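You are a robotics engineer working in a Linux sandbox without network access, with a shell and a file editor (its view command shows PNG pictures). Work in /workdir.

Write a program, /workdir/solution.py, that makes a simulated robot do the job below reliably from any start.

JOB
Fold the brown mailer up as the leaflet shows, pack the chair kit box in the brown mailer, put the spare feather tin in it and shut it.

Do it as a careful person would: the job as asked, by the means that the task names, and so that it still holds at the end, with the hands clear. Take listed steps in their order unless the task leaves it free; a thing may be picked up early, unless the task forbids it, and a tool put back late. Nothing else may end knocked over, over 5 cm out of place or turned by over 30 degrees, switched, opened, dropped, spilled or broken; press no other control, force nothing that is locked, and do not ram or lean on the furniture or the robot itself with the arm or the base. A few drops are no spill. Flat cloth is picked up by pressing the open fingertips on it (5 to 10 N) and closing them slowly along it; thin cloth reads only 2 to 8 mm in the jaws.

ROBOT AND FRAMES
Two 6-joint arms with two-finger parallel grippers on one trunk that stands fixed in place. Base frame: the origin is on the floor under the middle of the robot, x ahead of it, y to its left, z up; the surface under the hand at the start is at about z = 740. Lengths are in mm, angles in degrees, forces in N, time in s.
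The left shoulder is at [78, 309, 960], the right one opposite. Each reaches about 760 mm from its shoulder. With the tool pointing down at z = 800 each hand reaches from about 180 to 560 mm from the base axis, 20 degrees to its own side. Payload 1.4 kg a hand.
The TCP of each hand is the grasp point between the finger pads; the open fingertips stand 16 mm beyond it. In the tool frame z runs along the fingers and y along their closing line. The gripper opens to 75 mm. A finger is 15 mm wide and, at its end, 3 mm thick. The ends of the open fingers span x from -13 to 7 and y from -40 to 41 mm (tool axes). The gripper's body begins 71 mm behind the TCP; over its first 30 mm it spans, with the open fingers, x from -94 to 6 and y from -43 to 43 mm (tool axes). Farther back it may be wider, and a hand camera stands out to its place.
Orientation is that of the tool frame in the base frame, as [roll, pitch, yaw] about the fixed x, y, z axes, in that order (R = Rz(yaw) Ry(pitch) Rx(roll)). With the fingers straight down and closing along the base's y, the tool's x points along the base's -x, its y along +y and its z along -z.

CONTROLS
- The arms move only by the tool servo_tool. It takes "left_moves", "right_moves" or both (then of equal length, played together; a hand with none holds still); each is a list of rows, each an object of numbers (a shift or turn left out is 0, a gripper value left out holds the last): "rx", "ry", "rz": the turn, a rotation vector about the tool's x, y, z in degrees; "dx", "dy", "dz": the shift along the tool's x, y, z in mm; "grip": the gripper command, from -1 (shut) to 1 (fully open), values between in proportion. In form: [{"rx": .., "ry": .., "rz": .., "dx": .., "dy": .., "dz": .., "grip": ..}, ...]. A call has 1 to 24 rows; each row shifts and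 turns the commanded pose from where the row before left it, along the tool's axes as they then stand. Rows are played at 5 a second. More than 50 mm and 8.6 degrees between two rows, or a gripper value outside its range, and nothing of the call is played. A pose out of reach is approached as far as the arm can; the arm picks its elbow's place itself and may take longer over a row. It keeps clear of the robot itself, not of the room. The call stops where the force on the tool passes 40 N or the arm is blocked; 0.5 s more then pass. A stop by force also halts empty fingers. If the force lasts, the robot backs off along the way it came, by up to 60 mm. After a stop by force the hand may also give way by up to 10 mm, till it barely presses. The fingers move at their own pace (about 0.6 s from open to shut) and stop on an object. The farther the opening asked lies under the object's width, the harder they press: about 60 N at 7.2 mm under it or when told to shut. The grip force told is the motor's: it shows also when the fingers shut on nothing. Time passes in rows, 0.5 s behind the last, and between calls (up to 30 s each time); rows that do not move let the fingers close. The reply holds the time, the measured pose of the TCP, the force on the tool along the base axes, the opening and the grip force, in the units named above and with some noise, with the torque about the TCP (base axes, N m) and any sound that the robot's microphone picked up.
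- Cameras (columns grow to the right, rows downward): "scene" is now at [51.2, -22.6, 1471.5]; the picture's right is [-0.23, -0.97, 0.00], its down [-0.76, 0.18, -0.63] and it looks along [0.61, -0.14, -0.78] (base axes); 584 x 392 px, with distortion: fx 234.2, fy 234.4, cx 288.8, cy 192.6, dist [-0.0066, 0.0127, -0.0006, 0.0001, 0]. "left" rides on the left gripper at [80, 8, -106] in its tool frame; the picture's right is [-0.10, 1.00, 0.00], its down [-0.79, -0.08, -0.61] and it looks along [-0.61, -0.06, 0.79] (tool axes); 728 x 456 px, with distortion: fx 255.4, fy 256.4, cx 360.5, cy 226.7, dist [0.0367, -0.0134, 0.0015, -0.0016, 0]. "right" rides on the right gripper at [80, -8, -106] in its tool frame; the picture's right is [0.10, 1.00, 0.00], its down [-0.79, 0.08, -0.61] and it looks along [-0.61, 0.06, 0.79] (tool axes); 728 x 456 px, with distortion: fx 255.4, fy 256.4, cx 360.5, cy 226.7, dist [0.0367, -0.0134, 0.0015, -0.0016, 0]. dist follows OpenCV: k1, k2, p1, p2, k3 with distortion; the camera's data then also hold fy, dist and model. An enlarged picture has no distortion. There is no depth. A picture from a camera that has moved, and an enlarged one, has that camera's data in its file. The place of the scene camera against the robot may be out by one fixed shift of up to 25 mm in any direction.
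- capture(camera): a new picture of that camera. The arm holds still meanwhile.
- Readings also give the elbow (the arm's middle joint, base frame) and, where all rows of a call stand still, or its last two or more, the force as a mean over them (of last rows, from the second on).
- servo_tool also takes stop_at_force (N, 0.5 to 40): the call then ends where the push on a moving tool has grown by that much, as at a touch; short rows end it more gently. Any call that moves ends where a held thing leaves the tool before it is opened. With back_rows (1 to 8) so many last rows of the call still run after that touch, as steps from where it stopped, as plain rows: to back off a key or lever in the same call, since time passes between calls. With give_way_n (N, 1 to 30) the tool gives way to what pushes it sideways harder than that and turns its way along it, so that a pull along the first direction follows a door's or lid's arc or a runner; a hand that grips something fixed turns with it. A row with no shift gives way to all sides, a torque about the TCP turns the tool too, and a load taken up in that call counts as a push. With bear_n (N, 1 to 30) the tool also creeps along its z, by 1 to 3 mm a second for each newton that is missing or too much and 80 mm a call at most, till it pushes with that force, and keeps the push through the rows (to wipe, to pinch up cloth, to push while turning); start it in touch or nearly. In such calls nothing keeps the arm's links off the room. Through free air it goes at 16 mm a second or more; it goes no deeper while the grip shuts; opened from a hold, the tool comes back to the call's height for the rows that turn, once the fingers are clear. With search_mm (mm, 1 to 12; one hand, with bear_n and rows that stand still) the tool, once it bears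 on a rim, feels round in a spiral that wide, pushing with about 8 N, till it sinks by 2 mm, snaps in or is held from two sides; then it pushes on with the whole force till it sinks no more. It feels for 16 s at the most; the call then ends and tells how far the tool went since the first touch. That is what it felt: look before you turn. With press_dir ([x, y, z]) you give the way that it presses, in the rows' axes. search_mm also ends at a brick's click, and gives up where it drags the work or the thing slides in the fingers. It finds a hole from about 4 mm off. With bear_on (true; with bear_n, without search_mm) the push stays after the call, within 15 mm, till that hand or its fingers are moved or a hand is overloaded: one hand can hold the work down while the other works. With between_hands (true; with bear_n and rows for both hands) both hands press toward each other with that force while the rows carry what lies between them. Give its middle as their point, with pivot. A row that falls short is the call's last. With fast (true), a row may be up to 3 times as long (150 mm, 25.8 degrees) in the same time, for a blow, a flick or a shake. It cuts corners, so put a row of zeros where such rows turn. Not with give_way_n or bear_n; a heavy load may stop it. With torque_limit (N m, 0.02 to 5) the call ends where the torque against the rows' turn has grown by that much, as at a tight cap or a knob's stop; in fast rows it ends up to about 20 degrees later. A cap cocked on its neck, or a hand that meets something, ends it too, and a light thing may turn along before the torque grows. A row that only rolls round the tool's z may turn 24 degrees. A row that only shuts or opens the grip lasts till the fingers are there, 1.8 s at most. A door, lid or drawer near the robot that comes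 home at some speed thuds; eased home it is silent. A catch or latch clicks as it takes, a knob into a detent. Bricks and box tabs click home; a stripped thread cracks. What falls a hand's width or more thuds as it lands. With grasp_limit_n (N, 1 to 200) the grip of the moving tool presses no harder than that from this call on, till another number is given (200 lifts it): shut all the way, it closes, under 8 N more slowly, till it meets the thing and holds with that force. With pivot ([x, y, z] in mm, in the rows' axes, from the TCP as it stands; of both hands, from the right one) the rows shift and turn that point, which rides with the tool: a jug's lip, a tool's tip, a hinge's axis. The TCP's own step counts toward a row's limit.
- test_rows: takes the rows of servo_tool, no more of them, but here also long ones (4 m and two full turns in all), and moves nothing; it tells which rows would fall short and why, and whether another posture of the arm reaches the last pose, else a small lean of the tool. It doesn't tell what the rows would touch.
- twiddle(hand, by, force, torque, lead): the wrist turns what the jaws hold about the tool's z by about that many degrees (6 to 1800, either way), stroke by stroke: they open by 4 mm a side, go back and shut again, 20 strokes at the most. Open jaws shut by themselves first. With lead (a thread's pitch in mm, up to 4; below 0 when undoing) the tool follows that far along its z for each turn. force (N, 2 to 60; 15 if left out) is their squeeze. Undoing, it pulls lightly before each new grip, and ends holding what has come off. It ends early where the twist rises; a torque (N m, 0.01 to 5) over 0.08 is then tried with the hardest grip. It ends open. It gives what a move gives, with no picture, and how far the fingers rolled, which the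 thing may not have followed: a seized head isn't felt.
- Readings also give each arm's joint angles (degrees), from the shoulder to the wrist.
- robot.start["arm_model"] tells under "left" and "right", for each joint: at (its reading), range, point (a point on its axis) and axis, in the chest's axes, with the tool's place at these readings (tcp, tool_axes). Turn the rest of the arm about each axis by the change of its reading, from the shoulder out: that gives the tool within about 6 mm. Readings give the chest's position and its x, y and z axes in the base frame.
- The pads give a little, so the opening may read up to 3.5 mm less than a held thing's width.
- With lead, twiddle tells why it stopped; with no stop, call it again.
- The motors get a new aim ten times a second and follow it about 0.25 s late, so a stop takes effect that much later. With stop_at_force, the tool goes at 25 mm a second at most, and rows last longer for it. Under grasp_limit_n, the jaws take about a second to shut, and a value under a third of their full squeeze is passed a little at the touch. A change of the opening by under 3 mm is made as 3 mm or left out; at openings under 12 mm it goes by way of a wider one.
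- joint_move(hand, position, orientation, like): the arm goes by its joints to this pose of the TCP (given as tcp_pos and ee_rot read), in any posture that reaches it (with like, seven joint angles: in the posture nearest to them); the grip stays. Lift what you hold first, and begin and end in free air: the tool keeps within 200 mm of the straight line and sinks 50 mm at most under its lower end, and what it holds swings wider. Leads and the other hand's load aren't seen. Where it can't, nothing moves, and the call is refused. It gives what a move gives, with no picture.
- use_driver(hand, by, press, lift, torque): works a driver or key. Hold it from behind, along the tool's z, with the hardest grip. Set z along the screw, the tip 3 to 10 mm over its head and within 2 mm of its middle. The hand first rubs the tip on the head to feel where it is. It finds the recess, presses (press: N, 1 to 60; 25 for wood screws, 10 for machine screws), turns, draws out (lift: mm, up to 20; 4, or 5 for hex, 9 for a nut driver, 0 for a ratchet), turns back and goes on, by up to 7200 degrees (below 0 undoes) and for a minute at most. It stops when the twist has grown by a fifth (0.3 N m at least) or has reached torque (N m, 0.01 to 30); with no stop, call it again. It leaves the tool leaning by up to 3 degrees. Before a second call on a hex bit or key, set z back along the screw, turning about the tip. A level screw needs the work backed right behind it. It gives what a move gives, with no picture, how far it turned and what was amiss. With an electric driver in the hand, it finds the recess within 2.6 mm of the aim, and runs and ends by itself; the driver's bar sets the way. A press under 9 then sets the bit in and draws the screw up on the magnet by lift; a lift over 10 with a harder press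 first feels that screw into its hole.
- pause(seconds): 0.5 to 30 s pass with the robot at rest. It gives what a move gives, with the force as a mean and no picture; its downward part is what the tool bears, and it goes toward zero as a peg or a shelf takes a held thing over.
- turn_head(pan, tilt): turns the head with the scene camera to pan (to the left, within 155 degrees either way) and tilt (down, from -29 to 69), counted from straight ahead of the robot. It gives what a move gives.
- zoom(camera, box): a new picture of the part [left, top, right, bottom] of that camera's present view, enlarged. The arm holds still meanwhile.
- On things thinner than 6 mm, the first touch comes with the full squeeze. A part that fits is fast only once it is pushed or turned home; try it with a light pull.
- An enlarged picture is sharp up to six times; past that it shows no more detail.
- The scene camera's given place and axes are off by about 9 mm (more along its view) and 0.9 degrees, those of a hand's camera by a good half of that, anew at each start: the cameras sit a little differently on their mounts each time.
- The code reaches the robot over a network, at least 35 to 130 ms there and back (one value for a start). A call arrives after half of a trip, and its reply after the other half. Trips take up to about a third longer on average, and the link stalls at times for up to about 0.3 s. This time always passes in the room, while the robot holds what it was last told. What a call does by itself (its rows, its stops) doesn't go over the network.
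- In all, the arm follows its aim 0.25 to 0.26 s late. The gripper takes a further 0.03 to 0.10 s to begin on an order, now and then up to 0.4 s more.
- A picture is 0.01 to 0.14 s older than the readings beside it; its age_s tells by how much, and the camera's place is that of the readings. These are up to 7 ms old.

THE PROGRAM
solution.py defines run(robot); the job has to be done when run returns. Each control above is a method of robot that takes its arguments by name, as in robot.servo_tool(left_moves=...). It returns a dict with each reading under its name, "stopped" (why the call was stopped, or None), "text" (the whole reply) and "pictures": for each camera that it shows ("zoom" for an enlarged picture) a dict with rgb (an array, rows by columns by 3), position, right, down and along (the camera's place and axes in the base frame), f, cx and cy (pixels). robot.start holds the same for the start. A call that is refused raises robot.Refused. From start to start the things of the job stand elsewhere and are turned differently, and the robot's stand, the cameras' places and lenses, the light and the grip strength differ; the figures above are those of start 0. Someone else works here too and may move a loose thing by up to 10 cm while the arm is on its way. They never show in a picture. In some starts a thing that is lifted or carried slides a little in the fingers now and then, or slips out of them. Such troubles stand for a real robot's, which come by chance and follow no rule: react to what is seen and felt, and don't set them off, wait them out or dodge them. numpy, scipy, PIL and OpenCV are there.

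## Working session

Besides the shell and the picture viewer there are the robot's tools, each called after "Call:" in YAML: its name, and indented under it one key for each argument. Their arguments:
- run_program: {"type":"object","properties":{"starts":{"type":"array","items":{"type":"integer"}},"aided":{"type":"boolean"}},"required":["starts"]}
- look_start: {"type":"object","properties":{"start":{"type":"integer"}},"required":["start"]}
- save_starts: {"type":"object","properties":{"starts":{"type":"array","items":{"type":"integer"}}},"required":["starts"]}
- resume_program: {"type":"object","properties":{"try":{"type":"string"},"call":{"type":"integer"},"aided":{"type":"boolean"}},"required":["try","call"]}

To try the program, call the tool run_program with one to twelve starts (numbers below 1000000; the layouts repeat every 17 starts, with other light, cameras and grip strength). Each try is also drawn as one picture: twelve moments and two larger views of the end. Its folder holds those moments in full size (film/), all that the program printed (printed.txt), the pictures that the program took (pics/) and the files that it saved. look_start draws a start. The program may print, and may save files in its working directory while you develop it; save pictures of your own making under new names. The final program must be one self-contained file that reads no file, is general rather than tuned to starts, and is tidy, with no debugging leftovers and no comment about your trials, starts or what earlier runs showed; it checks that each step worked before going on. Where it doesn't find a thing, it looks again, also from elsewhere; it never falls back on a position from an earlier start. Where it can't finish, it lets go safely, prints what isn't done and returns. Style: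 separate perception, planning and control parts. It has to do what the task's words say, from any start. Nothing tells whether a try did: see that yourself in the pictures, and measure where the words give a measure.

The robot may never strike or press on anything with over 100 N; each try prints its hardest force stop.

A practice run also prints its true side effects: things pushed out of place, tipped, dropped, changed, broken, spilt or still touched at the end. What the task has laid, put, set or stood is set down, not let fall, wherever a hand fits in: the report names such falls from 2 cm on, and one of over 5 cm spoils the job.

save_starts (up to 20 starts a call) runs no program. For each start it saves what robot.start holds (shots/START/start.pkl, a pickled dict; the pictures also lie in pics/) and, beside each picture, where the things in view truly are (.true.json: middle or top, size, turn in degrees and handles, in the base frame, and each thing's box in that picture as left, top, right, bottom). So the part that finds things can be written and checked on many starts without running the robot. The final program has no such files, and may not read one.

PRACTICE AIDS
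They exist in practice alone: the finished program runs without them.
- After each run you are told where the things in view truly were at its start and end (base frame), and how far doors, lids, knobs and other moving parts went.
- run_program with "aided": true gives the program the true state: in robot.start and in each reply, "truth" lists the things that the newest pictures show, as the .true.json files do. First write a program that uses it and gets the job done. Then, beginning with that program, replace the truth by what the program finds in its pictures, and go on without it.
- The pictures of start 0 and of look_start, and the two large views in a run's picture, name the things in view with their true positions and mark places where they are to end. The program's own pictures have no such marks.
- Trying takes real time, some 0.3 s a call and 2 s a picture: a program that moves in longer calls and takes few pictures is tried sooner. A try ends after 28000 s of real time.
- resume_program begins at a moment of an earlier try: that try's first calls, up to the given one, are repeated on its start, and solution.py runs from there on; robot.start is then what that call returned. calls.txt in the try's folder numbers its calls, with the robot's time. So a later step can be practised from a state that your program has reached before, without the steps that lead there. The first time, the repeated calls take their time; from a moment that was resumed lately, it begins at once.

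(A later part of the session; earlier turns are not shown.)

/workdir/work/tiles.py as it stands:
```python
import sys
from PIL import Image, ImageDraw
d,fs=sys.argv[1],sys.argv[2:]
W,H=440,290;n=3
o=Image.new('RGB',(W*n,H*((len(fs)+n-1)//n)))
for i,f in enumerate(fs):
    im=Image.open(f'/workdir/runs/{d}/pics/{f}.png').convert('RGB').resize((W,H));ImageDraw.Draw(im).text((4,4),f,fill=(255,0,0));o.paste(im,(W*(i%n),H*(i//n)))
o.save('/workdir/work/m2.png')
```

Call:
run_program:
  starts: [236,237,238,239,240,241,242,243,244,245]
  aided: false

```text
start 236: the program ran to its end; ended at 895 s after 404 calls; force stops 0; side effects: none; picture: runs/144_start236/film.png
truly, at the start (base frame, mm): brown mailer middle [264.0, -251.0, 741.0], turned -67.0 degrees; chair kit box middle [335.0, 213.0, 751.0], turned 108.0 degrees; brown mailer inside top [268.0, -250.0, 743.0], turned -67.0 degrees; spare feather tin middle [201.0, 95.0, 749.0], turned -12.0 degrees; brown mailer back wall middle [341.0, -218.0, 741.0], turned to -0.0 degrees (shut 90.0, open 0.0); brown mailer left inner wall middle [182.0, -61.0, 741.0], turned to -0.0 degrees (shut 90.0, open 0.0); brown mailer left back ear middle [291.0, -106.0, 741.0], turned to 0.0 degrees (shut 90.0, open 0.0); brown mailer left lid wing middle [370.0, -79.0, 741.0], turned to 0.0 degrees (shut 90.0, open 0.0); brown mailer left wall top middle [196.0, -93.0, 741.0], turned to -0.0 degrees (shut 90.0, open 0.0); brown mailer right back ear middle [389.0, -331.0, 741.0], turned to 0.0 degrees (shut 90.0, open 0.0); brown mailer lid middle [417.0, -185.0, 741.0], turned to -0.0 degrees (shut 90.0, open 0.0); brown mailer front wall middle [187.0, -284.0, 741.0], turned to 0.0 degrees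 (shut 90.0, open 0.0); brown mailer left outer wall middle [210.0, -126.0, 741.0], turned to -0.0 degrees (shut 90.0, open 0.0); brown mailer right outer wall middle [318.0, -376.0, 741.0], turned to -0.0 degrees (shut 90.0, open 0.0); brown mailer right lid wing middle [463.0, -291.0, 741.0], turned to 0.0 degrees (shut 90.0, open 0.0); brown mailer right wall top middle [333.0, -409.0, 741.0], turned to -0.0 degrees (shut 90.0, open 0.0)
truly, at the end (base frame, mm): brown mailer middle [361.0, -86.0, 741.0], turned -60.0 degrees; chair kit box middle [373.0, -106.0, 754.0], turned 119.0 degrees; brown mailer inside top [365.0, -84.0, 743.0], turned -60.0 degrees; brown mailer right wall top middle [411.0, -173.0, 806.0], turned to 92.0 degrees (shut 90.0, open 0.0)
truly, parts that move: brown mailer back wall turns from 90 (shut) to 0 (open) degrees: -0 at the start, -0.1 to 160.6 on the way, 89.1 at the end; brown mailer left inner wall turns from 90 (shut) to 0 (open) degrees: -0 at the start, -0 to 109.5 on the way, 89.4 at the end; brown mailer left back ear turns from 90 (shut) to 0 (open) degrees: 0 at the start, -71.5 to 145.9 on the way, 89.4 at the end; brown mailer left lid wing turns from 90 (shut) to 0 (open) degrees: 0 at the start, 0 to 7.1 on the way, 1.2 at the end; brown mailer left wall top turns from 90 (shut) to 0 (open) degrees: -0 at the start, -0.1 to 99.3 on the way, 90 at the end; brown mailer right back ear turns from 90 (shut) to 0 (open) degrees: 0 at the start, -71.5 to 151.8 on the way, 89.4 at the end; brown mailer lid turns from 90 (shut) to 0 (open) degrees: -0 at the start, -46.7 to 8 on the way, -24.4 at the end; brown mailer front wall turns from 90 (shut) to 0 (open) degrees: 0 at the start, 0 to 136 on the way, 89.5 at the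 end
Trouble in the step "pack the tin": the tin is not where it was
Trouble in the step "pack the tin": the tin is not in the fingers
Trouble in the step "pack the tin": the tin is not where it was
Trouble in the step "pack the tin": the tin is not in the fingers
Trouble in the step "pack the tin": the tin is not where it was
Trouble in the step "pack the tin": the tin is not in the fingers
Trouble in the step "pack the tin": the tin is not where it was
Trouble in the step "pack the tin": the tin is not in the fingers
Not done: pack the tin; fold the left wing in; fold the right wing in; shut the lid

start 237: the program ran to its end; ended at 921 s after 386 calls; force stops 0; side effects: none; picture: runs/144_start237/film.png
truly, at the start (base frame, mm): brown mailer middle [348.0, -336.0, 741.0], turned -46.0 degrees; chair kit box middle [364.0, 134.0, 751.0], turned -43.0 degrees; brown mailer inside top [351.0, -333.0, 743.0], turned -46.0 degrees; spare feather tin middle [375.0, 31.0, 749.0], turned -55.0 degrees; brown mailer left front ear middle [204.0, -304.0, 741.0], turned to -0.0 degrees (shut 90.0, open 0.0); brown mailer left outer wall middle [254.0, -238.0, 741.0], turned to -0.0 degrees (shut 90.0, open 0.0); brown mailer front wall middle [287.0, -394.0, 741.0], turned to 0.0 degrees (shut 90.0, open 0.0); brown mailer left wall top middle [229.0, -212.0, 741.0], turned to -0.0 degrees (shut 90.0, open 0.0); brown mailer left inner wall middle [205.0, -186.0, 741.0], turned to -0.0 degrees (shut 90.0, open 0.0); brown mailer left back ear middle [323.0, -191.0, 741.0], turned to 0.0 degrees (shut 90.0, open 0.0); brown mailer back wall middle [409.0, -278.0, 741.0], turned to -0.0 degrees (shut 90.0, open 0.0); brown mailer left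 lid wing middle [388.0, -138.0, 741.0], turned to 0.0 degrees (shut 90.0, open 0.0); brown mailer right front ear middle [373.0, -482.0, 741.0], turned to -0.0 degrees (shut 90.0, open 0.0); brown mailer right outer wall middle [442.0, -435.0, 741.0], turned to -0.0 degrees (shut 90.0, open 0.0); brown mailer lid middle [468.0, -221.0, 741.0], turned to -0.0 degrees (shut 90.0, open 0.0); brown mailer right back ear middle [492.0, -368.0, 741.0], turned to 0.0 degrees (shut 90.0, open 0.0)
truly, at the end (base frame, mm): brown mailer middle [355.0, -70.0, 741.0], turned -73.0 degrees; spare feather tin middle [334.0, -14.0, 752.0], turned -16.0 degrees; brown mailer right wall top middle [385.0, -166.0, 807.0], turned to 86.2 degrees (shut 90.0, open 0.0); brown mailer right outer wall middle [385.0, -169.0, 774.0], turned to 89.6 degrees (shut 90.0, open 0.0); brown mailer right inner wall middle [383.0, -162.0, 775.0], turned to 93.1 degrees (shut 90.0, open 0.0)
truly, parts that move: brown mailer left front ear turns from 90 (shut) to 0 (open) degrees: -0 at the start, -1.7 to 145.7 on the way, 89.4 at the end; brown mailer left outer wall turns from 90 (shut) to 0 (open) degrees: -0 at the start, -0.3 to 90.4 on the way, 89.6 at the end; brown mailer front wall turns from 90 (shut) to 0 (open) degrees: 0 at the start, 0 to 135.8 on the way, 89.2 at the end; brown mailer left wall top turns from 90 (shut) to 0 (open) degrees: -0 at the start, -0.1 to 99.2 on the way, 89 at the end; brown mailer left inner wall turns from 90 (shut) to 0 (open) degrees: -0 at the start, -0 to 107.5 on the way, 90.3 at the end; brown mailer left back ear turns from 90 (shut) to 0 (open) degrees: 0 at the start, -60.4 to 146 on the way, 89.5 at the end; brown mailer back wall turns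 from 90 (shut) to 0 (open) degrees: -0 at the start, -0 to 157.5 on the way, 91.2 at the end; brown mailer left lid wing turns from 90 (shut) to 0 (open) degrees: 0 at the start, 0 to 172 on the way, 99 at the end
Trouble in the step "fold the back wall up": the tin is not where it was
Trouble in the step "pack the tin": the tin is not where it was
The mailer is folded, packed and shut.

start 238: the program ran to its end; ended at 845 s after 360 calls; force stops 0; side effects: none; picture: runs/144_start238/film.png
truly, at the start (base frame, mm): brown mailer middle [408.0, -193.0, 741.0], turned -100.0 degrees; chair kit box middle [512.0, 184.0, 751.0], turned -18.0 degrees; brown mailer inside top [412.0, -193.0, 743.0], turned -100.0 degrees; spare feather tin middle [347.0, 88.0, 749.0], turned -21.0 degrees; brown mailer right inner wall middle [372.0, -396.0, 741.0], turned to -0.0 degrees (shut 90.0, open 0.0); brown mailer right wall top middle [378.0, -362.0, 741.0], turned to -0.0 degrees (shut 90.0, open 0.0); brown mailer right front ear middle [306.0, -299.0, 741.0], turned to -0.0 degrees (shut 90.0, open 0.0); brown mailer right outer wall middle [384.0, -327.0, 741.0], turned to -0.0 degrees (shut 90.0, open 0.0); brown mailer right back ear middle [468.0, -328.0, 741.0], turned to 0.0 degrees (shut 90.0, open 0.0); brown mailer front wall middle [326.0, -178.0, 741.0], turned to 0.0 degrees (shut 90.0, open 0.0); brown mailer right lid wing middle [552.0, -336.0, 741.0], turned to 0.0 degrees (shut 90.0, open 0.0); mailer leaflet middle [709.0, 229.0, 873.0], turned -89.0 degrees
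truly, at the end (base frame, mm): brown mailer middle [362.0, -73.0, 741.0], turned -74.0 degrees; spare feather tin middle [344.0, -19.0, 752.0], turned -36.0 degrees; brown mailer right wall top middle [389.0, -169.0, 807.0], turned to 90.3 degrees (shut 90.0, open 0.0)
truly, parts that move: brown mailer right inner wall turns from 90 (shut) to 0 (open) degrees: -0 at the start, -0 to 110.4 on the way, 88.9 at the end; brown mailer right wall top turns from 90 (shut) to 0 (open) degrees: -0 at the start, -0 to 98 on the way, 90.3 at the end; brown mailer right front ear turns from 90 (shut) to 0 (open) degrees: -0 at the start, -0 to 150.5 on the way, 89.4 at the end; brown mailer right outer wall turns from 90 (shut) to 0 (open) degrees: -0 at the start, -0 to 90.4 on the way, 89.6 at the end; brown mailer right back ear turns from 90 (shut) to 0 (open) degrees: 0 at the start, -69.2 to 150.6 on the way, 89.4 at the end; brown mailer front wall turns from 90 (shut) to 0 (open) degrees: 0 at the start, 0 to 130.8 on the way, 89.2 at the end; brown mailer right lid wing turns from 90 (shut) to 0 (open) degrees: 0 at the start, 0 to 172 on the way, 99.7 at the end; brown mailer left inner wall turns from 90 (shut) to 0 (open) degrees: -0 at the start, -0 to 110.1 on the way, 88.6 at the end
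Trouble in the step "pack the tin": the tin is not where it was
The mailer is folded, packed and shut.

start 239: the program ran to its end; ended at 885 s after 368 calls; force stops 0; side effects: none; picture: runs/144_start239/film.png
truly, at the start (base frame, mm): brown mailer middle [457.0, -191.0, 741.0], turned -156.0 degrees; chair kit box middle [481.0, 236.0, 751.0], turned 123.0 degrees; brown mailer inside top [458.0, -195.0, 743.0], turned -156.0 degrees; spare feather tin middle [430.0, 114.0, 749.0], turned -138.0 degrees; brown mailer right front ear middle [311.0, -166.0, 741.0], turned to -0.0 degrees (shut 90.0, open 0.0); brown mailer front wall middle [422.0, -115.0, 741.0], turned to 0.0 degrees (shut 90.0, open 0.0); brown mailer right outer wall middle [332.0, -247.0, 741.0], turned to -0.0 degrees (shut 90.0, open 0.0); brown mailer right wall top middle [300.0, -261.0, 741.0], turned to -0.0 degrees (shut 90.0, open 0.0); brown mailer right inner wall middle [268.0, -276.0, 741.0], turned to -0.0 degrees (shut 90.0, open 0.0); brown mailer right back ear middle [378.0, -317.0, 741.0], turned to 0.0 degrees (shut 90.0, open 0.0); brown mailer back wall middle [491.0, -268.0, 741.0], turned to -0.0 degrees (shut 90.0, open 0.0); brown mailer left front ear middle [535.0, -66.0, 741.0], turned to -0.0 degrees (shut 90.0, open 0.0); brown mailer left outer wall middle [581.0, -135.0, 741.0], turned to -0.0 degrees (shut 90.0, open 0.0); brown mailer right lid wing middle [419.0, -390.0, 741.0], turned to 0.0 degrees (shut 90.0, open 0.0); brown mailer lid middle [525.0, -343.0, 741.0], turned to -0.0 degrees (shut 90.0, open 0.0); brown mailer left back ear middle [602.0, -216.0, 741.0], turned to 0.0 degrees (shut 90.0, open 0.0)
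truly, at the end (base frame, mm): brown mailer middle [363.0, -70.0, 741.0], turned -75.0 degrees; spare feather tin middle [349.0, -17.0, 752.0], turned -94.0 degrees; brown mailer right wall top middle [389.0, -167.0, 807.0], turned to 89.7 degrees (shut 90.0, open 0.0)
truly, parts that move: brown mailer right front ear turns from 90 (shut) to 0 (open) degrees: -0 at the start, -3.2 to 148.6 on the way, 89.4 at the end; brown mailer front wall turns from 90 (shut) to 0 (open) degrees: 0 at the start, 0 to 137.1 on the way, 89.2 at the end; brown mailer right outer wall turns from 90 (shut) to 0 (open) degrees: -0 at the start, -0 to 90.4 on the way, 89.6 at the end; brown mailer right wall top turns from 90 (shut) to 0 (open) degrees: -0 at the start, -0.1 to 98.1 on the way, 89.7 at the end; brown mailer right inner wall turns from 90 (shut) to 0 (open) degrees: -0 at the start, -0.1 to 109.4 on the way, 89.6 at the end; brown mailer right back ear turns from 90 (shut) to 0 (open) degrees: 0 at the start, -56.5 to 152.9 on the way, 89.4 at the end; brown mailer back wall turns from 90 (shut) to 0 (open) degrees: -0 at the start, -0.1 to 156.3 on the way, 91.2 at the end; brown mailer left front ear turns from 90 (shut) to 0 (open) degrees: -0 at the start, -3.2 to 154 on the way, 89.5 at the end
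Trouble in the step "pack the tin": the tin is not where it was
The mailer is folded, packed and shut.

start 240: the program ran to its end; ended at 712 s after 297 calls; force stops 1, the hardest at 40 N; side effects: none; picture: runs/144_start240/film.png
truly, at the start (base frame, mm): brown mailer middle [306.0, -139.0, 741.0], turned -99.0 degrees; chair kit box middle [374.0, 238.0, 751.0], turned 49.0 degrees; brown mailer inside top [310.0, -140.0, 743.0], turned -99.0 degrees; spare feather tin middle [234.0, 107.0, 749.0], turned 80.0 degrees; brown mailer front wall middle [223.0, -126.0, 741.0], turned to -0.0 degrees (shut 90.0, open 0.0); brown mailer back wall middle [389.0, -152.0, 741.0], turned to -0.0 degrees (shut 90.0, open 0.0); brown mailer right outer wall middle [285.0, -273.0, 741.0], turned to -0.0 degrees (shut 90.0, open 0.0); brown mailer right front ear middle [206.0, -247.0, 742.0], turned to 0.0 degrees (shut 90.0, open 0.0); brown mailer right back ear middle [369.0, -273.0, 742.0], turned to 0.0 degrees (shut 90.0, open 0.0); brown mailer left outer wall middle [327.0, -5.0, 741.0], turned to 0.0 degrees (shut 90.0, open 0.0); brown mailer left front ear middle [243.0, -5.0, 741.0], turned to -0.0 degrees (shut 90.0, open 0.0); brown mailer right wall top middle [280.0, -309.0, 741.0], turned to 0.0 degrees (shut 90.0, open 0.0); brown mailer left back ear middle [406.0, -31.0, 741.0], turned to 0.0 degrees (shut 90.0, open 0.0); brown mailer lid middle [471.0, -165.0, 741.0], turned to -0.0 degrees (shut 90.0, open 0.0); brown mailer left wall top middle [332.0, 31.0, 741.0], turned to 0.0 degrees (shut 90.0, open 0.0); brown mailer right inner wall middle [274.0, -343.0, 742.0], turned to 0.0 degrees (shut 90.0, open 0.0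)
truly, at the end (base frame, mm): brown mailer middle [370.0, -139.0, 741.0], turned -87.0 degrees; chair kit box middle [358.0, 317.0, 751.0], turned 49.0 degrees; brown mailer inside top [374.0, -139.0, 743.0], turned -87.0 degrees; spare feather tin middle [189.0, 131.0, 749.0], turned 83.0 degrees; brown mailer right lid wing middle [428.0, -252.0, 856.0], turned to 0.1 degrees (shut 90.0, open 0.0); brown mailer right wall top middle [376.0, -239.0, 806.0], turned to 93.0 degrees (shut 90.0, open 0.0); brown mailer right outer wall middle [376.0, -243.0, 774.0], turned to 89.6 degrees (shut 90.0, open 0.0); brown mailer right inner wall middle [376.0, -235.0, 775.0], turned to 86.4 degrees (shut 90.0, open 0.0); brown mailer tuck flap middle [423.0, -136.0, 935.0], turned to 0.2 degrees (shut 90.0, open 0.0); brown mailer front wall middle [319.0, -142.0, 774.0], turned to 90.1 degrees (shut 90.0, open 0.0)
truly, parts that move: brown mailer front wall turns from 90 (shut) to 0 (open) degrees: -0 at the start, -0 to 131.1 on the way, 90.1 at the end; brown mailer back wall turns from 90 (shut) to 0 (open) degrees: -0 at the start, -0.1 to 160.5 on the way, 90.2 at the end; brown mailer right outer wall turns from 90 (shut) to 0 (open) degrees: -0 at the start, -0 to 90.4 on the way, 89.6 at the end; brown mailer right front ear turns from 90 (shut) to 0 (open) degrees: 0 at the start, 0 to 150.5 on the way, 89.4 at the end; brown mailer right back ear turns from 90 (shut) to 0 (open) degrees: 0 at the start, -71.1 to 153.4 on the way, 89.5 at the end; brown mailer left outer wall turns from 90 (shut) to 0 (open) degrees: 0 at the start, -0.1 to 2.8 on the way, 0.3 at the end; brown mailer left front ear turns from 90 (shut) to 0 (open) degrees: -0 at the start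, -0 to 149.4 on the way, 87.2 at the end; brown mailer right wall top turns from 90 (shut) to 0 (open) degrees: 0 at the start, -0.1 to 97.8 on the way, 93 at the end
Trouble in the step "fold the front wall up": the right hand was stopped: stopped in row 14 (right hand): the force on the tool passed its limit at 40 N (the readings are from after the stop); the commanded pose is now the measured one
Trouble in the step "fold the left back ear in": the tin is not where it was
Trouble in the step "fold the left back ear in": the tin is not in the fingers
Trouble in the step "fold the left back ear in": the tin is not where it was
Trouble in the step "fold the left back ear in": the tin is not in the fingers
Trouble in the step "fold the left back ear in": the tin is not where it was
Not done: fold the left back ear in; lock the left wall; crease the tuck flap; pack the kit; pack the tin; fold the left wing in; fold the right wing in; shut the lid

start 241: the program ran to its end; ended at 866 s after 362 calls; force stops 0; side effects: none; picture: runs/144_start241/film.png
truly, at the start (base frame, mm): brown mailer middle [274.0, -166.0, 741.0], turned -85.0 degrees; chair kit box middle [263.0, 306.0, 751.0], turned 100.0 degrees; brown mailer inside top [278.0, -165.0, 743.0], turned -85.0 degrees; spare feather tin middle [278.0, 143.0, 749.0], turned -159.0 degrees; brown mailer back wall middle [358.0, -158.0, 741.0], turned to -0.0 degrees (shut 90.0, open 0.0); brown mailer lid middle [440.0, -151.0, 741.0], turned to -0.0 degrees (shut 90.0, open 0.0); brown mailer right back ear middle [367.0, -280.0, 741.0], turned to 0.0 degrees (shut 90.0, open 0.0); brown mailer right lid wing middle [450.0, -266.0, 741.0], turned to 0.0 degrees (shut 90.0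, open 0.0); brown mailer right outer wall middle [286.0, -301.0, 741.0], turned to -0.0 degrees (shut 90.0, open 0.0); brown mailer left back ear middle [345.0, -36.0, 741.0], turned to 0.0 degrees (shut 90.0, open 0.0); brown mailer left lid wing middle [429.0, -36.0, 741.0], turned to 0.0 degrees (shut 90.0, open 0.0); brown mailer front wall middle [190.0, -173.0, 741.0], turned to 0.0 degrees (shut 90.0, open 0.0); brown mailer tuck flap middle [518.0, -144.0, 741.0], turned to -0.0 degrees (shut 90.0, open 0.0); brown mailer right wall top middle [289.0, -337.0, 741.0], turned to -0.0 degrees (shut 90.0, open 0.0); brown mailer left outer wall middle [262.0, -30.0, 741.0], turned to -0.0 degrees (shut 90.0, open 0.0); brown mailer right front ear middle [203.0, -295.0, 741.0], turned to -0.0 degrees (shut 90.0, open 0.0)
truly, at the end (base frame, mm): brown mailer middle [362.0, -65.0, 741.0], turned -72.0 degrees; spare feather tin middle [340.0, -14.0, 752.0], turned -143.0 degrees; brown mailer right wall top middle [392.0, -161.0, 806.0], turned to 90.9 degrees (shut 90.0, open 0.0)
truly, parts that move: brown mailer back wall turns from 90 (shut) to 0 (open) degrees: -0 at the start, -0.1 to 159.9 on the way, 91.2 at the end; brown mailer lid turns from 90 (shut) to 0 (open) degrees: -0 at the start, -48.7 to 91.5 on the way, 91.5 at the end; brown mailer right back ear turns from 90 (shut) to 0 (open) degrees: 0 at the start, -68 to 149.7 on the way, 89.4 at the end; brown mailer right lid wing turns from 90 (shut) to 0 (open) degrees: 0 at the start, 0 to 172 on the way, 99.8 at the end; brown mailer right outer wall turns from 90 (shut) to 0 (open) degrees: -0 at the start, -0 to 90.4 on the way, 89.6 at the end; brown mailer left back ear turns from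 90 (shut) to 0 (open) degrees: 0 at the start, -68 to 142.9 on the way, 89.5 at the end; brown mailer left lid wing turns from 90 (shut) to 0 (open) degrees: 0 at the start, 0 to 172 on the way, 100 at the end; brown mailer front wall turns from 90 (shut) to 0 (open) degrees: 0 at the start, 0 to 131.8 on the way, 89.2 at the end
Trouble in the step "fold the left back ear in": the left hand fell short
The mailer is folded, packed and shut.

start 242: the program ran to its end; ended at 942 s after 392 calls; force stops 0; side effects: none; picture: runs/144_start242/film.png
truly, at the start (base frame, mm): brown mailer middle [349.0, -184.0, 741.0], turned -112.0 degrees; chair kit box middle [295.0, 55.0, 751.0], turned 150.0 degrees; brown mailer inside top [353.0, -185.0, 743.0], turned -112.0 degrees; spare feather tin middle [256.0, 201.0, 749.0], turned 142.0 degrees; brown mailer front wall middle [272.0, -153.0, 741.0], turned to 0.0 degrees (shut 90.0, open 0.0); brown mailer left front ear middle [318.0, -39.0, 741.0], turned to -0.0 degrees (shut 90.0, open 0.0); brown mailer right front ear middle [227.0, -267.0, 741.0], turned to -0.0 degrees (shut 90.0, open 0.0); brown mailer right outer wall middle [299.0, -310.0, 741.0], turned to -0.0 degrees (shut 90.0, open 0.0); brown mailer back wall middle [428.0, -215.0, 741.0], turned to -0.0 degrees (shut 90.0, open 0.0); brown mailer left outer wall middle [400.0, -57.0, 741.0], turned to -0.0 degrees (shut 90.0, open 0.0); brown mailer left wall top middle [413.0, -24.0, 741.0], turned to -0.0 degrees (shut 90.0, open 0.0); brown mailer right wall top middle [286.0, -343.0, 741.0], turned to -0.0 degrees (shut 90.0, open 0.0); brown mailer left inner wall middle [426.0, 8.0, 741.0], turned to -0.0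 degrees (shut 90.0, open 0.0); brown mailer right back ear middle [381.0, -328.0, 741.0], turned to 0.0 degrees (shut 90.0, open 0.0); brown mailer left back ear middle [471.0, -100.0, 741.0], turned to 0.0 degrees (shut 90.0, open 0.0); brown mailer right inner wall middle [273.0, -376.0, 741.0], turned to -0.0 degrees (shut 90.0, open 0.0)
truly, at the end (base frame, mm): brown mailer middle [437.0, -63.0, 741.0], turned -75.0 degrees; brown mailer inside top [441.0, -62.0, 743.0], turned -75.0 degrees; spare feather tin middle [411.0, -6.0, 752.0], turned -175.0 degrees
truly, parts that move: brown mailer front wall turns from 90 (shut) to 0 (open) degrees: 0 at the start, 0 to 136.1 on the way, 90.9 at the end; brown mailer left front ear turns from 90 (shut) to 0 (open) degrees: -0 at the start, -2.1 to 152.3 on the way, 89.5 at the end; brown mailer right front ear turns from 90 (shut) to 0 (open) degrees: -0 at the start, -2.1 to 149 on the way, 89.5 at the end; brown mailer right outer wall turns from 90 (shut) to 0 (open) degrees: -0 at the start, -0 to 90.4 on the way, 89.6 at the end; brown mailer back wall turns from 90 (shut) to 0 (open) degrees: -0 at the start, -0 to 160 on the way, 91.2 at the end; brown mailer left outer wall turns from 90 (shut) to 0 (open) degrees: -0 at the start, -0.1 to 90.4 on the way, 89.6 at the end; brown mailer left wall top turns from 90 (shut) to 0 (open) degrees: -0 at the start, -0 to 98.7 on the way, 92.7 at the end; brown mailer right wall top turns from 90 (shut) to 0 (open) degrees: -0 at the start, -0.1 to 98.1 on the way, 89.9 at the end
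Trouble in the step "shut the lid": the mailer does not look as expected
Not done: shut the lid

start 243: the program ran to its end; ended at 900 s after 381 calls; force stops 1, the hardest at 40 N; side effects: none; picture: runs/144_start243/film.png
truly, at the start (base frame, mm): brown mailer middle [333.0, -86.0, 741.0], turned -104.0 degrees; chair kit box middle [415.0, 236.0, 751.0], turned 153.0 degrees; brown mailer inside top [337.0, -87.0, 743.0], turned -104.0 degrees; spare feather tin middle [224.0, 109.0, 749.0], turned 67.0 degrees; brown mailer left inner wall middle [384.0, 114.0, 741.0], turned to -0.0 degrees (shut 90.0, open 0.0); brown mailer left front ear middle [283.0, 53.0, 741.0], turned to -0.0 degrees (shut 90.0, open 0.0); brown mailer front wall middle [252.0, -66.0, 741.0], turned to 0.0 degrees (shut 90.0, open 0.0); brown mailer left wall top middle [375.0, 80.0, 741.0], turned to -0.0 degrees (shut 90.0, open 0.0); brown mailer left outer wall middle [366.0, 46.0, 741.0], turned to -0.0 degrees (shut 90.0, open 0.0); brown mailer right front ear middle [223.0, -185.0, 741.0], turned to -0.0 degrees (shut 90.0, open 0.0); brown mailer right outer wall middle [300.0, -218.0, 741.0], turned to -0.0 degrees (shut 90.0, open 0.0); brown mailer back wall middle [415.0, -107.0, 741.0], turned to -0.0 degrees (shut 90.0, open 0.0); brown mailer right wall top middle [291.0, -253.0, 741.0], turned to -0.0 degrees (shut 90.0, open 0.0); brown mailer right back ear middle [383.0, -225.0, 741.0], turned to 0.0 degrees (shut 90.0, open 0.0); brown mailer left back ear middle [443.0, 12.0, 741.0], turned to 0.0 degrees (shut 90.0, open 0.0); brown mailer right inner wall middle [282.0, -287.0, 741.0], turned to -0.0 degrees (shut 90.0,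 open 0.0)
truly, at the end (base frame, mm): brown mailer middle [374.0, -71.0, 741.0], turned -73.0 degrees; spare feather tin middle [356.0, -16.0, 752.0], turned 84.0 degrees; brown mailer right wall top middle [403.0, -167.0, 806.0], turned to 90.6 degrees (shut 90.0, open 0.0); mailer leaflet middle [597.0, 348.0, 873.0], turned -90.0 degrees; brown mailer right outer wall middle [404.0, -170.0, 774.0], turned to 89.6 degrees (shut 90.0, open 0.0); brown mailer right inner wall middle [402.0, -163.0, 775.0], turned to 88.8 degrees (shut 90.0, open 0.0)
truly, parts that move: brown mailer left inner wall turns from 90 (shut) to 0 (open) degrees: -0 at the start, -0.1 to 105.3 on the way, 89.2 at the end; brown mailer left front ear turns from 90 (shut) to 0 (open) degrees: -0 at the start, -5.3 to 149.6 on the way, 89.4 at the end; brown mailer front wall turns from 90 (shut) to 0 (open) degrees: 0 at the start, 0 to 138.1 on the way, 89.2 at the end; brown mailer left wall top turns from 90 (shut) to 0 (open) degrees: -0 at the start, -0.1 to 99.1 on the way, 90.1 at the end; brown mailer left outer wall turns from 90 (shut) to 0 (open) degrees: -0 at the start, -0.1 to 90.4 on the way, 89.6 at the end; brown mailer right front ear turns from 90 (shut) to 0 (open) degrees: -0 at the start, -5.3 to 149.6 on the way, 89.4 at the end; brown mailer right outer wall turns from 90 (shut) to 0 (open) degrees: -0 at the start, -0 to 90.4 on the way, 89.6 at the end; brown mailer back wall turns from 90 (shut) to 0 (open) degrees: -0 at the start, -0 to 159.8 on the way, 91.2 at the end
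Trouble in the step "fold the front wall up": the right hand was stopped: stopped in row 4 (right hand): the force on the tool passed its limit at 40 N (the readings are from after the stop); the commanded pose is now the measured one
Trouble in the step "pack the tin": the tin is not where it was
The mailer is folded, packed and shut.

start 244: the program ran to its end; ended at 903 s after 371 calls; force stops 0; side effects: none; picture: runs/144_start244/film.png
truly, at the start (base frame, mm): brown mailer middle [439.0, -318.0, 741.0], turned -112.0 degrees; chair kit box middle [381.0, 185.0, 751.0], turned 158.0 degrees; brown mailer inside top [442.0, -320.0, 743.0], turned -112.0 degrees; spare feather tin middle [475.0, -39.0, 749.0], turned -115.0 degrees; brown mailer right inner wall middle [361.0, -510.0, 741.0], turned to -0.0 degrees (shut 90.0, open 0.0); brown mailer right wall top middle [374.0, -478.0, 741.0], turned to -0.0 degrees (shut 90.0, open 0.0); brown mailer right front ear middle [316.0, -401.0, 741.0], turned to -0.0 degrees (shut 90.0, open 0.0); brown mailer right outer wall middle [388.0, -444.0, 741.0], turned to -0.0 degrees (shut 90.0, open 0.0); brown mailer right back ear middle [469.0, -463.0, 741.0], turned to 0.0 degrees (shut 90.0, open 0.0); brown mailer right lid wing middle [549.0, -488.0, 741.0], turned to 0.0 degrees (shut 90.0, open 0.0); brown mailer front wall middle [361.0, -287.0, 741.0], turned to 0.0 degrees (shut 90.0, open 0.0); brown mailer back wall middle [517.0, -350.0, 741.0], turned to -0.0 degrees (shut 90.0, open 0.0)
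truly, at the end (base frame, mm): brown mailer middle [360.0, -73.0, 741.0], turned -73.0 degrees; spare feather tin middle [342.0, -21.0, 752.0], turned -126.0 degrees; brown mailer right wall top middle [389.0, -169.0, 806.0], turned to 91.2 degrees (shut 90.0, open 0.0)
truly, parts that move: brown mailer right inner wall turns from 90 (shut) to 0 (open) degrees: -0 at the start, -0.1 to 110.4 on the way, 88 at the end; brown mailer right wall top turns from 90 (shut) to 0 (open) degrees: -0 at the start, -0.1 to 97.8 on the way, 91.2 at the end; brown mailer right front ear turns from 90 (shut) to 0 (open) degrees: -0 at the start, -0 to 149.7 on the way, 89.4 at the end; brown mailer right outer wall turns from 90 (shut) to 0 (open) degrees: -0 at the start, -0 to 90.4 on the way, 89.6 at the end; brown mailer right back ear turns from 90 (shut) to 0 (open) degrees: 0 at the start, -73.8 to 158.9 on the way, 89.4 at the end; brown mailer right lid wing turns from 90 (shut) to 0 (open) degrees: 0 at the start, 0 to 172 on the way, 100.2 at the end; brown mailer front wall turns from 90 (shut) to 0 (open) degrees: 0 at the start, 0 to 132.1 on the way, 89.6 at the end; brown mailer back wall turns from 90 (shut) to 0 (open) degrees: -0 at the start, -0 to 161.3 on the way, 90.8 at the end
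The mailer is folded, packed and shut.

start 245: the program ran to its end; ended at 836 s after 349 calls; force stops 0; side effects: none; picture: runs/144_start245/film.png
truly, at the start (base frame, mm): brown mailer middle [408.0, -96.0, 741.0], turned -89.0 degrees; chair kit box middle [422.0, 315.0, 751.0], turned 169.0 degrees; brown mailer inside top [412.0, -96.0, 743.0], turned -89.0 degrees; spare feather tin middle [489.0, 209.0, 749.0], turned 166.0 degrees; brown mailer front wall middle [325.0, -97.0, 741.0], turned to 0.0 degrees (shut 90.0, open 0.0); brown mailer left front ear middle [325.0, 26.0, 741.0], turned to -0.0 degrees (shut 90.0, open 0.0); brown mailer right front ear middle [327.0, -220.0, 741.0], turned to -0.0 degrees (shut 90.0, open 0.0); brown mailer left outer wall middle [407.0, 40.0, 741.0], turned to -0.0 degrees (shut 90.0, open 0.0); brown mailer left wall top middle [407.0, 76.0, 741.0], turned to -0.0 degrees (shut 90.0, open 0.0); brown mailer right outer wall middle [410.0, -232.0, 741.0], turned to -0.0 degrees (shut 90.0, open 0.0); brown mailer back wall middle [493.0, -95.0, 741.0], turned to -0.0 degrees (shut 90.0, open 0.0); brown mailer left inner wall middle [407.0, 111.0, 741.0], turned to -0.0 degrees (shut 90.0, open 0.0); brown mailer left back ear middle [490.0, 27.0, 741.0], turned to 0.0 degrees (shut 90.0, open 0.0); brown mailer right wall top middle [410.0, -268.0, 741.0], turned to -0.0 degrees (shut 90.0, open 0.0); brown mailer right back ear middle [492.0, -218.0, 741.0], turned to 0.0 degrees (shut 90.0, open 0.0); brown mailer right inner wall middle [410.0, -303.0, 741.0], turned to -0.0 degrees (shut 90.0, open 0.0)
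truly, at the end (base frame, mm): brown mailer middle [355.0, -63.0, 741.0], turned -72.0 degrees; brown mailer inside top [359.0, -62.0, 743.0], turned -72.0 degrees; spare feather tin middle [336.0, -8.0, 752.0], turned 146.0 degrees; brown mailer right wall top middle [386.0, -158.0, 806.0], turned to 90.9 degrees (shut 90.0, open 0.0); brown mailer right outer wall middle [387.0, -162.0, 774.0], turned to 89.6 degrees (shut 90.0, open 0.0)
truly, parts that move: brown mailer front wall turns from 90 (shut) to 0 (open) degrees: 0 at the start, 0 to 132.3 on the way, 89.2 at the end; brown mailer left front ear turns from 90 (shut) to 0 (open) degrees: -0 at the start, -0 to 145.7 on the way, 89.4 at the end; brown mailer right front ear turns from 90 (shut) to 0 (open) degrees: -0 at the start, -0.1 to 150.1 on the way, 89.4 at the end; brown mailer left outer wall turns from 90 (shut) to 0 (open) degrees: -0 at the start, -0.1 to 90.4 on the way, 89.6 at the end; brown mailer left wall top turns from 90 (shut) to 0 (open) degrees: -0 at the start, -0.1 to 98.2 on the way, 92.9 at the end; brown mailer right outer wall turns from 90 (shut) to 0 (open) degrees: -0 at the start, -0 to 90.4 on the way, 89.6 at the end; brown mailer back wall turns from 90 (shut) to 0 (open) degrees: -0 at the start, -0.1 to 160 on the way, 91.2 at the end; brown mailer left inner wall turns from 90 (shut) to 0 (open) degrees: -0 at the start, -0 to 108.4 on the way, 86.4 at the end
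The mailer is folded, packed and shut.
```

```bash
cd /workdir/runs; for s in 236 240 242; do echo $s; ls 144_start$s/pics | grep -v json | tail -42 | sed 's/.png//' | tr '\n' ' '; echo; done
```

```text
236
375_zoom 377_left 379_left 381_zoom 383_zoom 384_zoom 386_left 388_left 391_left 394_zoom 396_zoom 397_zoom 399_left 401_zoom 403_zoom 404_zoom 406_left 408_left 410_left 414_zoom 416_zoom 417_zoom 419_left 421_zoom 423_zoom 424_zoom 426_left 428_left 430_left 433_zoom 435_zoom 436_zoom 439_left 441_zoom 443_zoom 444_zoom 446_left 448_left 450_left 453_zoom 455_zoom 456_zoom 
240
227_zoom 232_zoom 238_zoom 253_zoom 255_zoom 259_zoom 260_zoom 263_zoom 267_zoom 274_zoom 277_zoom 278_zoom 280_left 282_left 284_left 292_zoom 293_zoom 295_left 297_left 299_zoom 301_zoom 302_zoom 305_left 307_left 309_left 312_zoom 314_zoom 315_zoom 318_left 320_zoom 322_zoom 323_zoom 325_left 327_left 329_left 333_zoom 335_zoom 336_zoom 338_left 340_zoom 342_zoom 343_zoom 
242
340_zoom 342_zoom 346_zoom 348_zoom 354_zoom 359_zoom 360_zoom 363_zoom 367_zoom 373_zoom 378_zoom 379_zoom 381_zoom 392_zoom 393_scene 394_zoom 396_zoom 402_zoom 403_scene 404_zoom 405_scene 406_zoom 409_zoom 410_scene 411_zoom 412_scene 413_zoom 415_zoom 416_scene 417_zoom 418_scene 419_zoom 421_zoom 422_zoom 424_zoom 430_zoom 431_scene 432_zoom 433_scene 434_zoom 436_zoom 442_zoom 
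```

```bash
cd /workdir/work; python tiles.py 144_start236 375_zoom 377_left 379_left 386_left 388_left 391_left 397_zoom 399_left 410_left; cp m2.png m3.png; python tiles.py 144_start240 293_zoom 295_left 297_left 305_left 307_left 309_left 315_zoom 318_left 329_left; cp m2.png m4.png; python tiles.py 144_start242 381_zoom 392_zoom 393_scene 396_zoom 402_zoom 406_zoom 421_zoom 430_zoom 442_zoom
```

```text
(no output)
```

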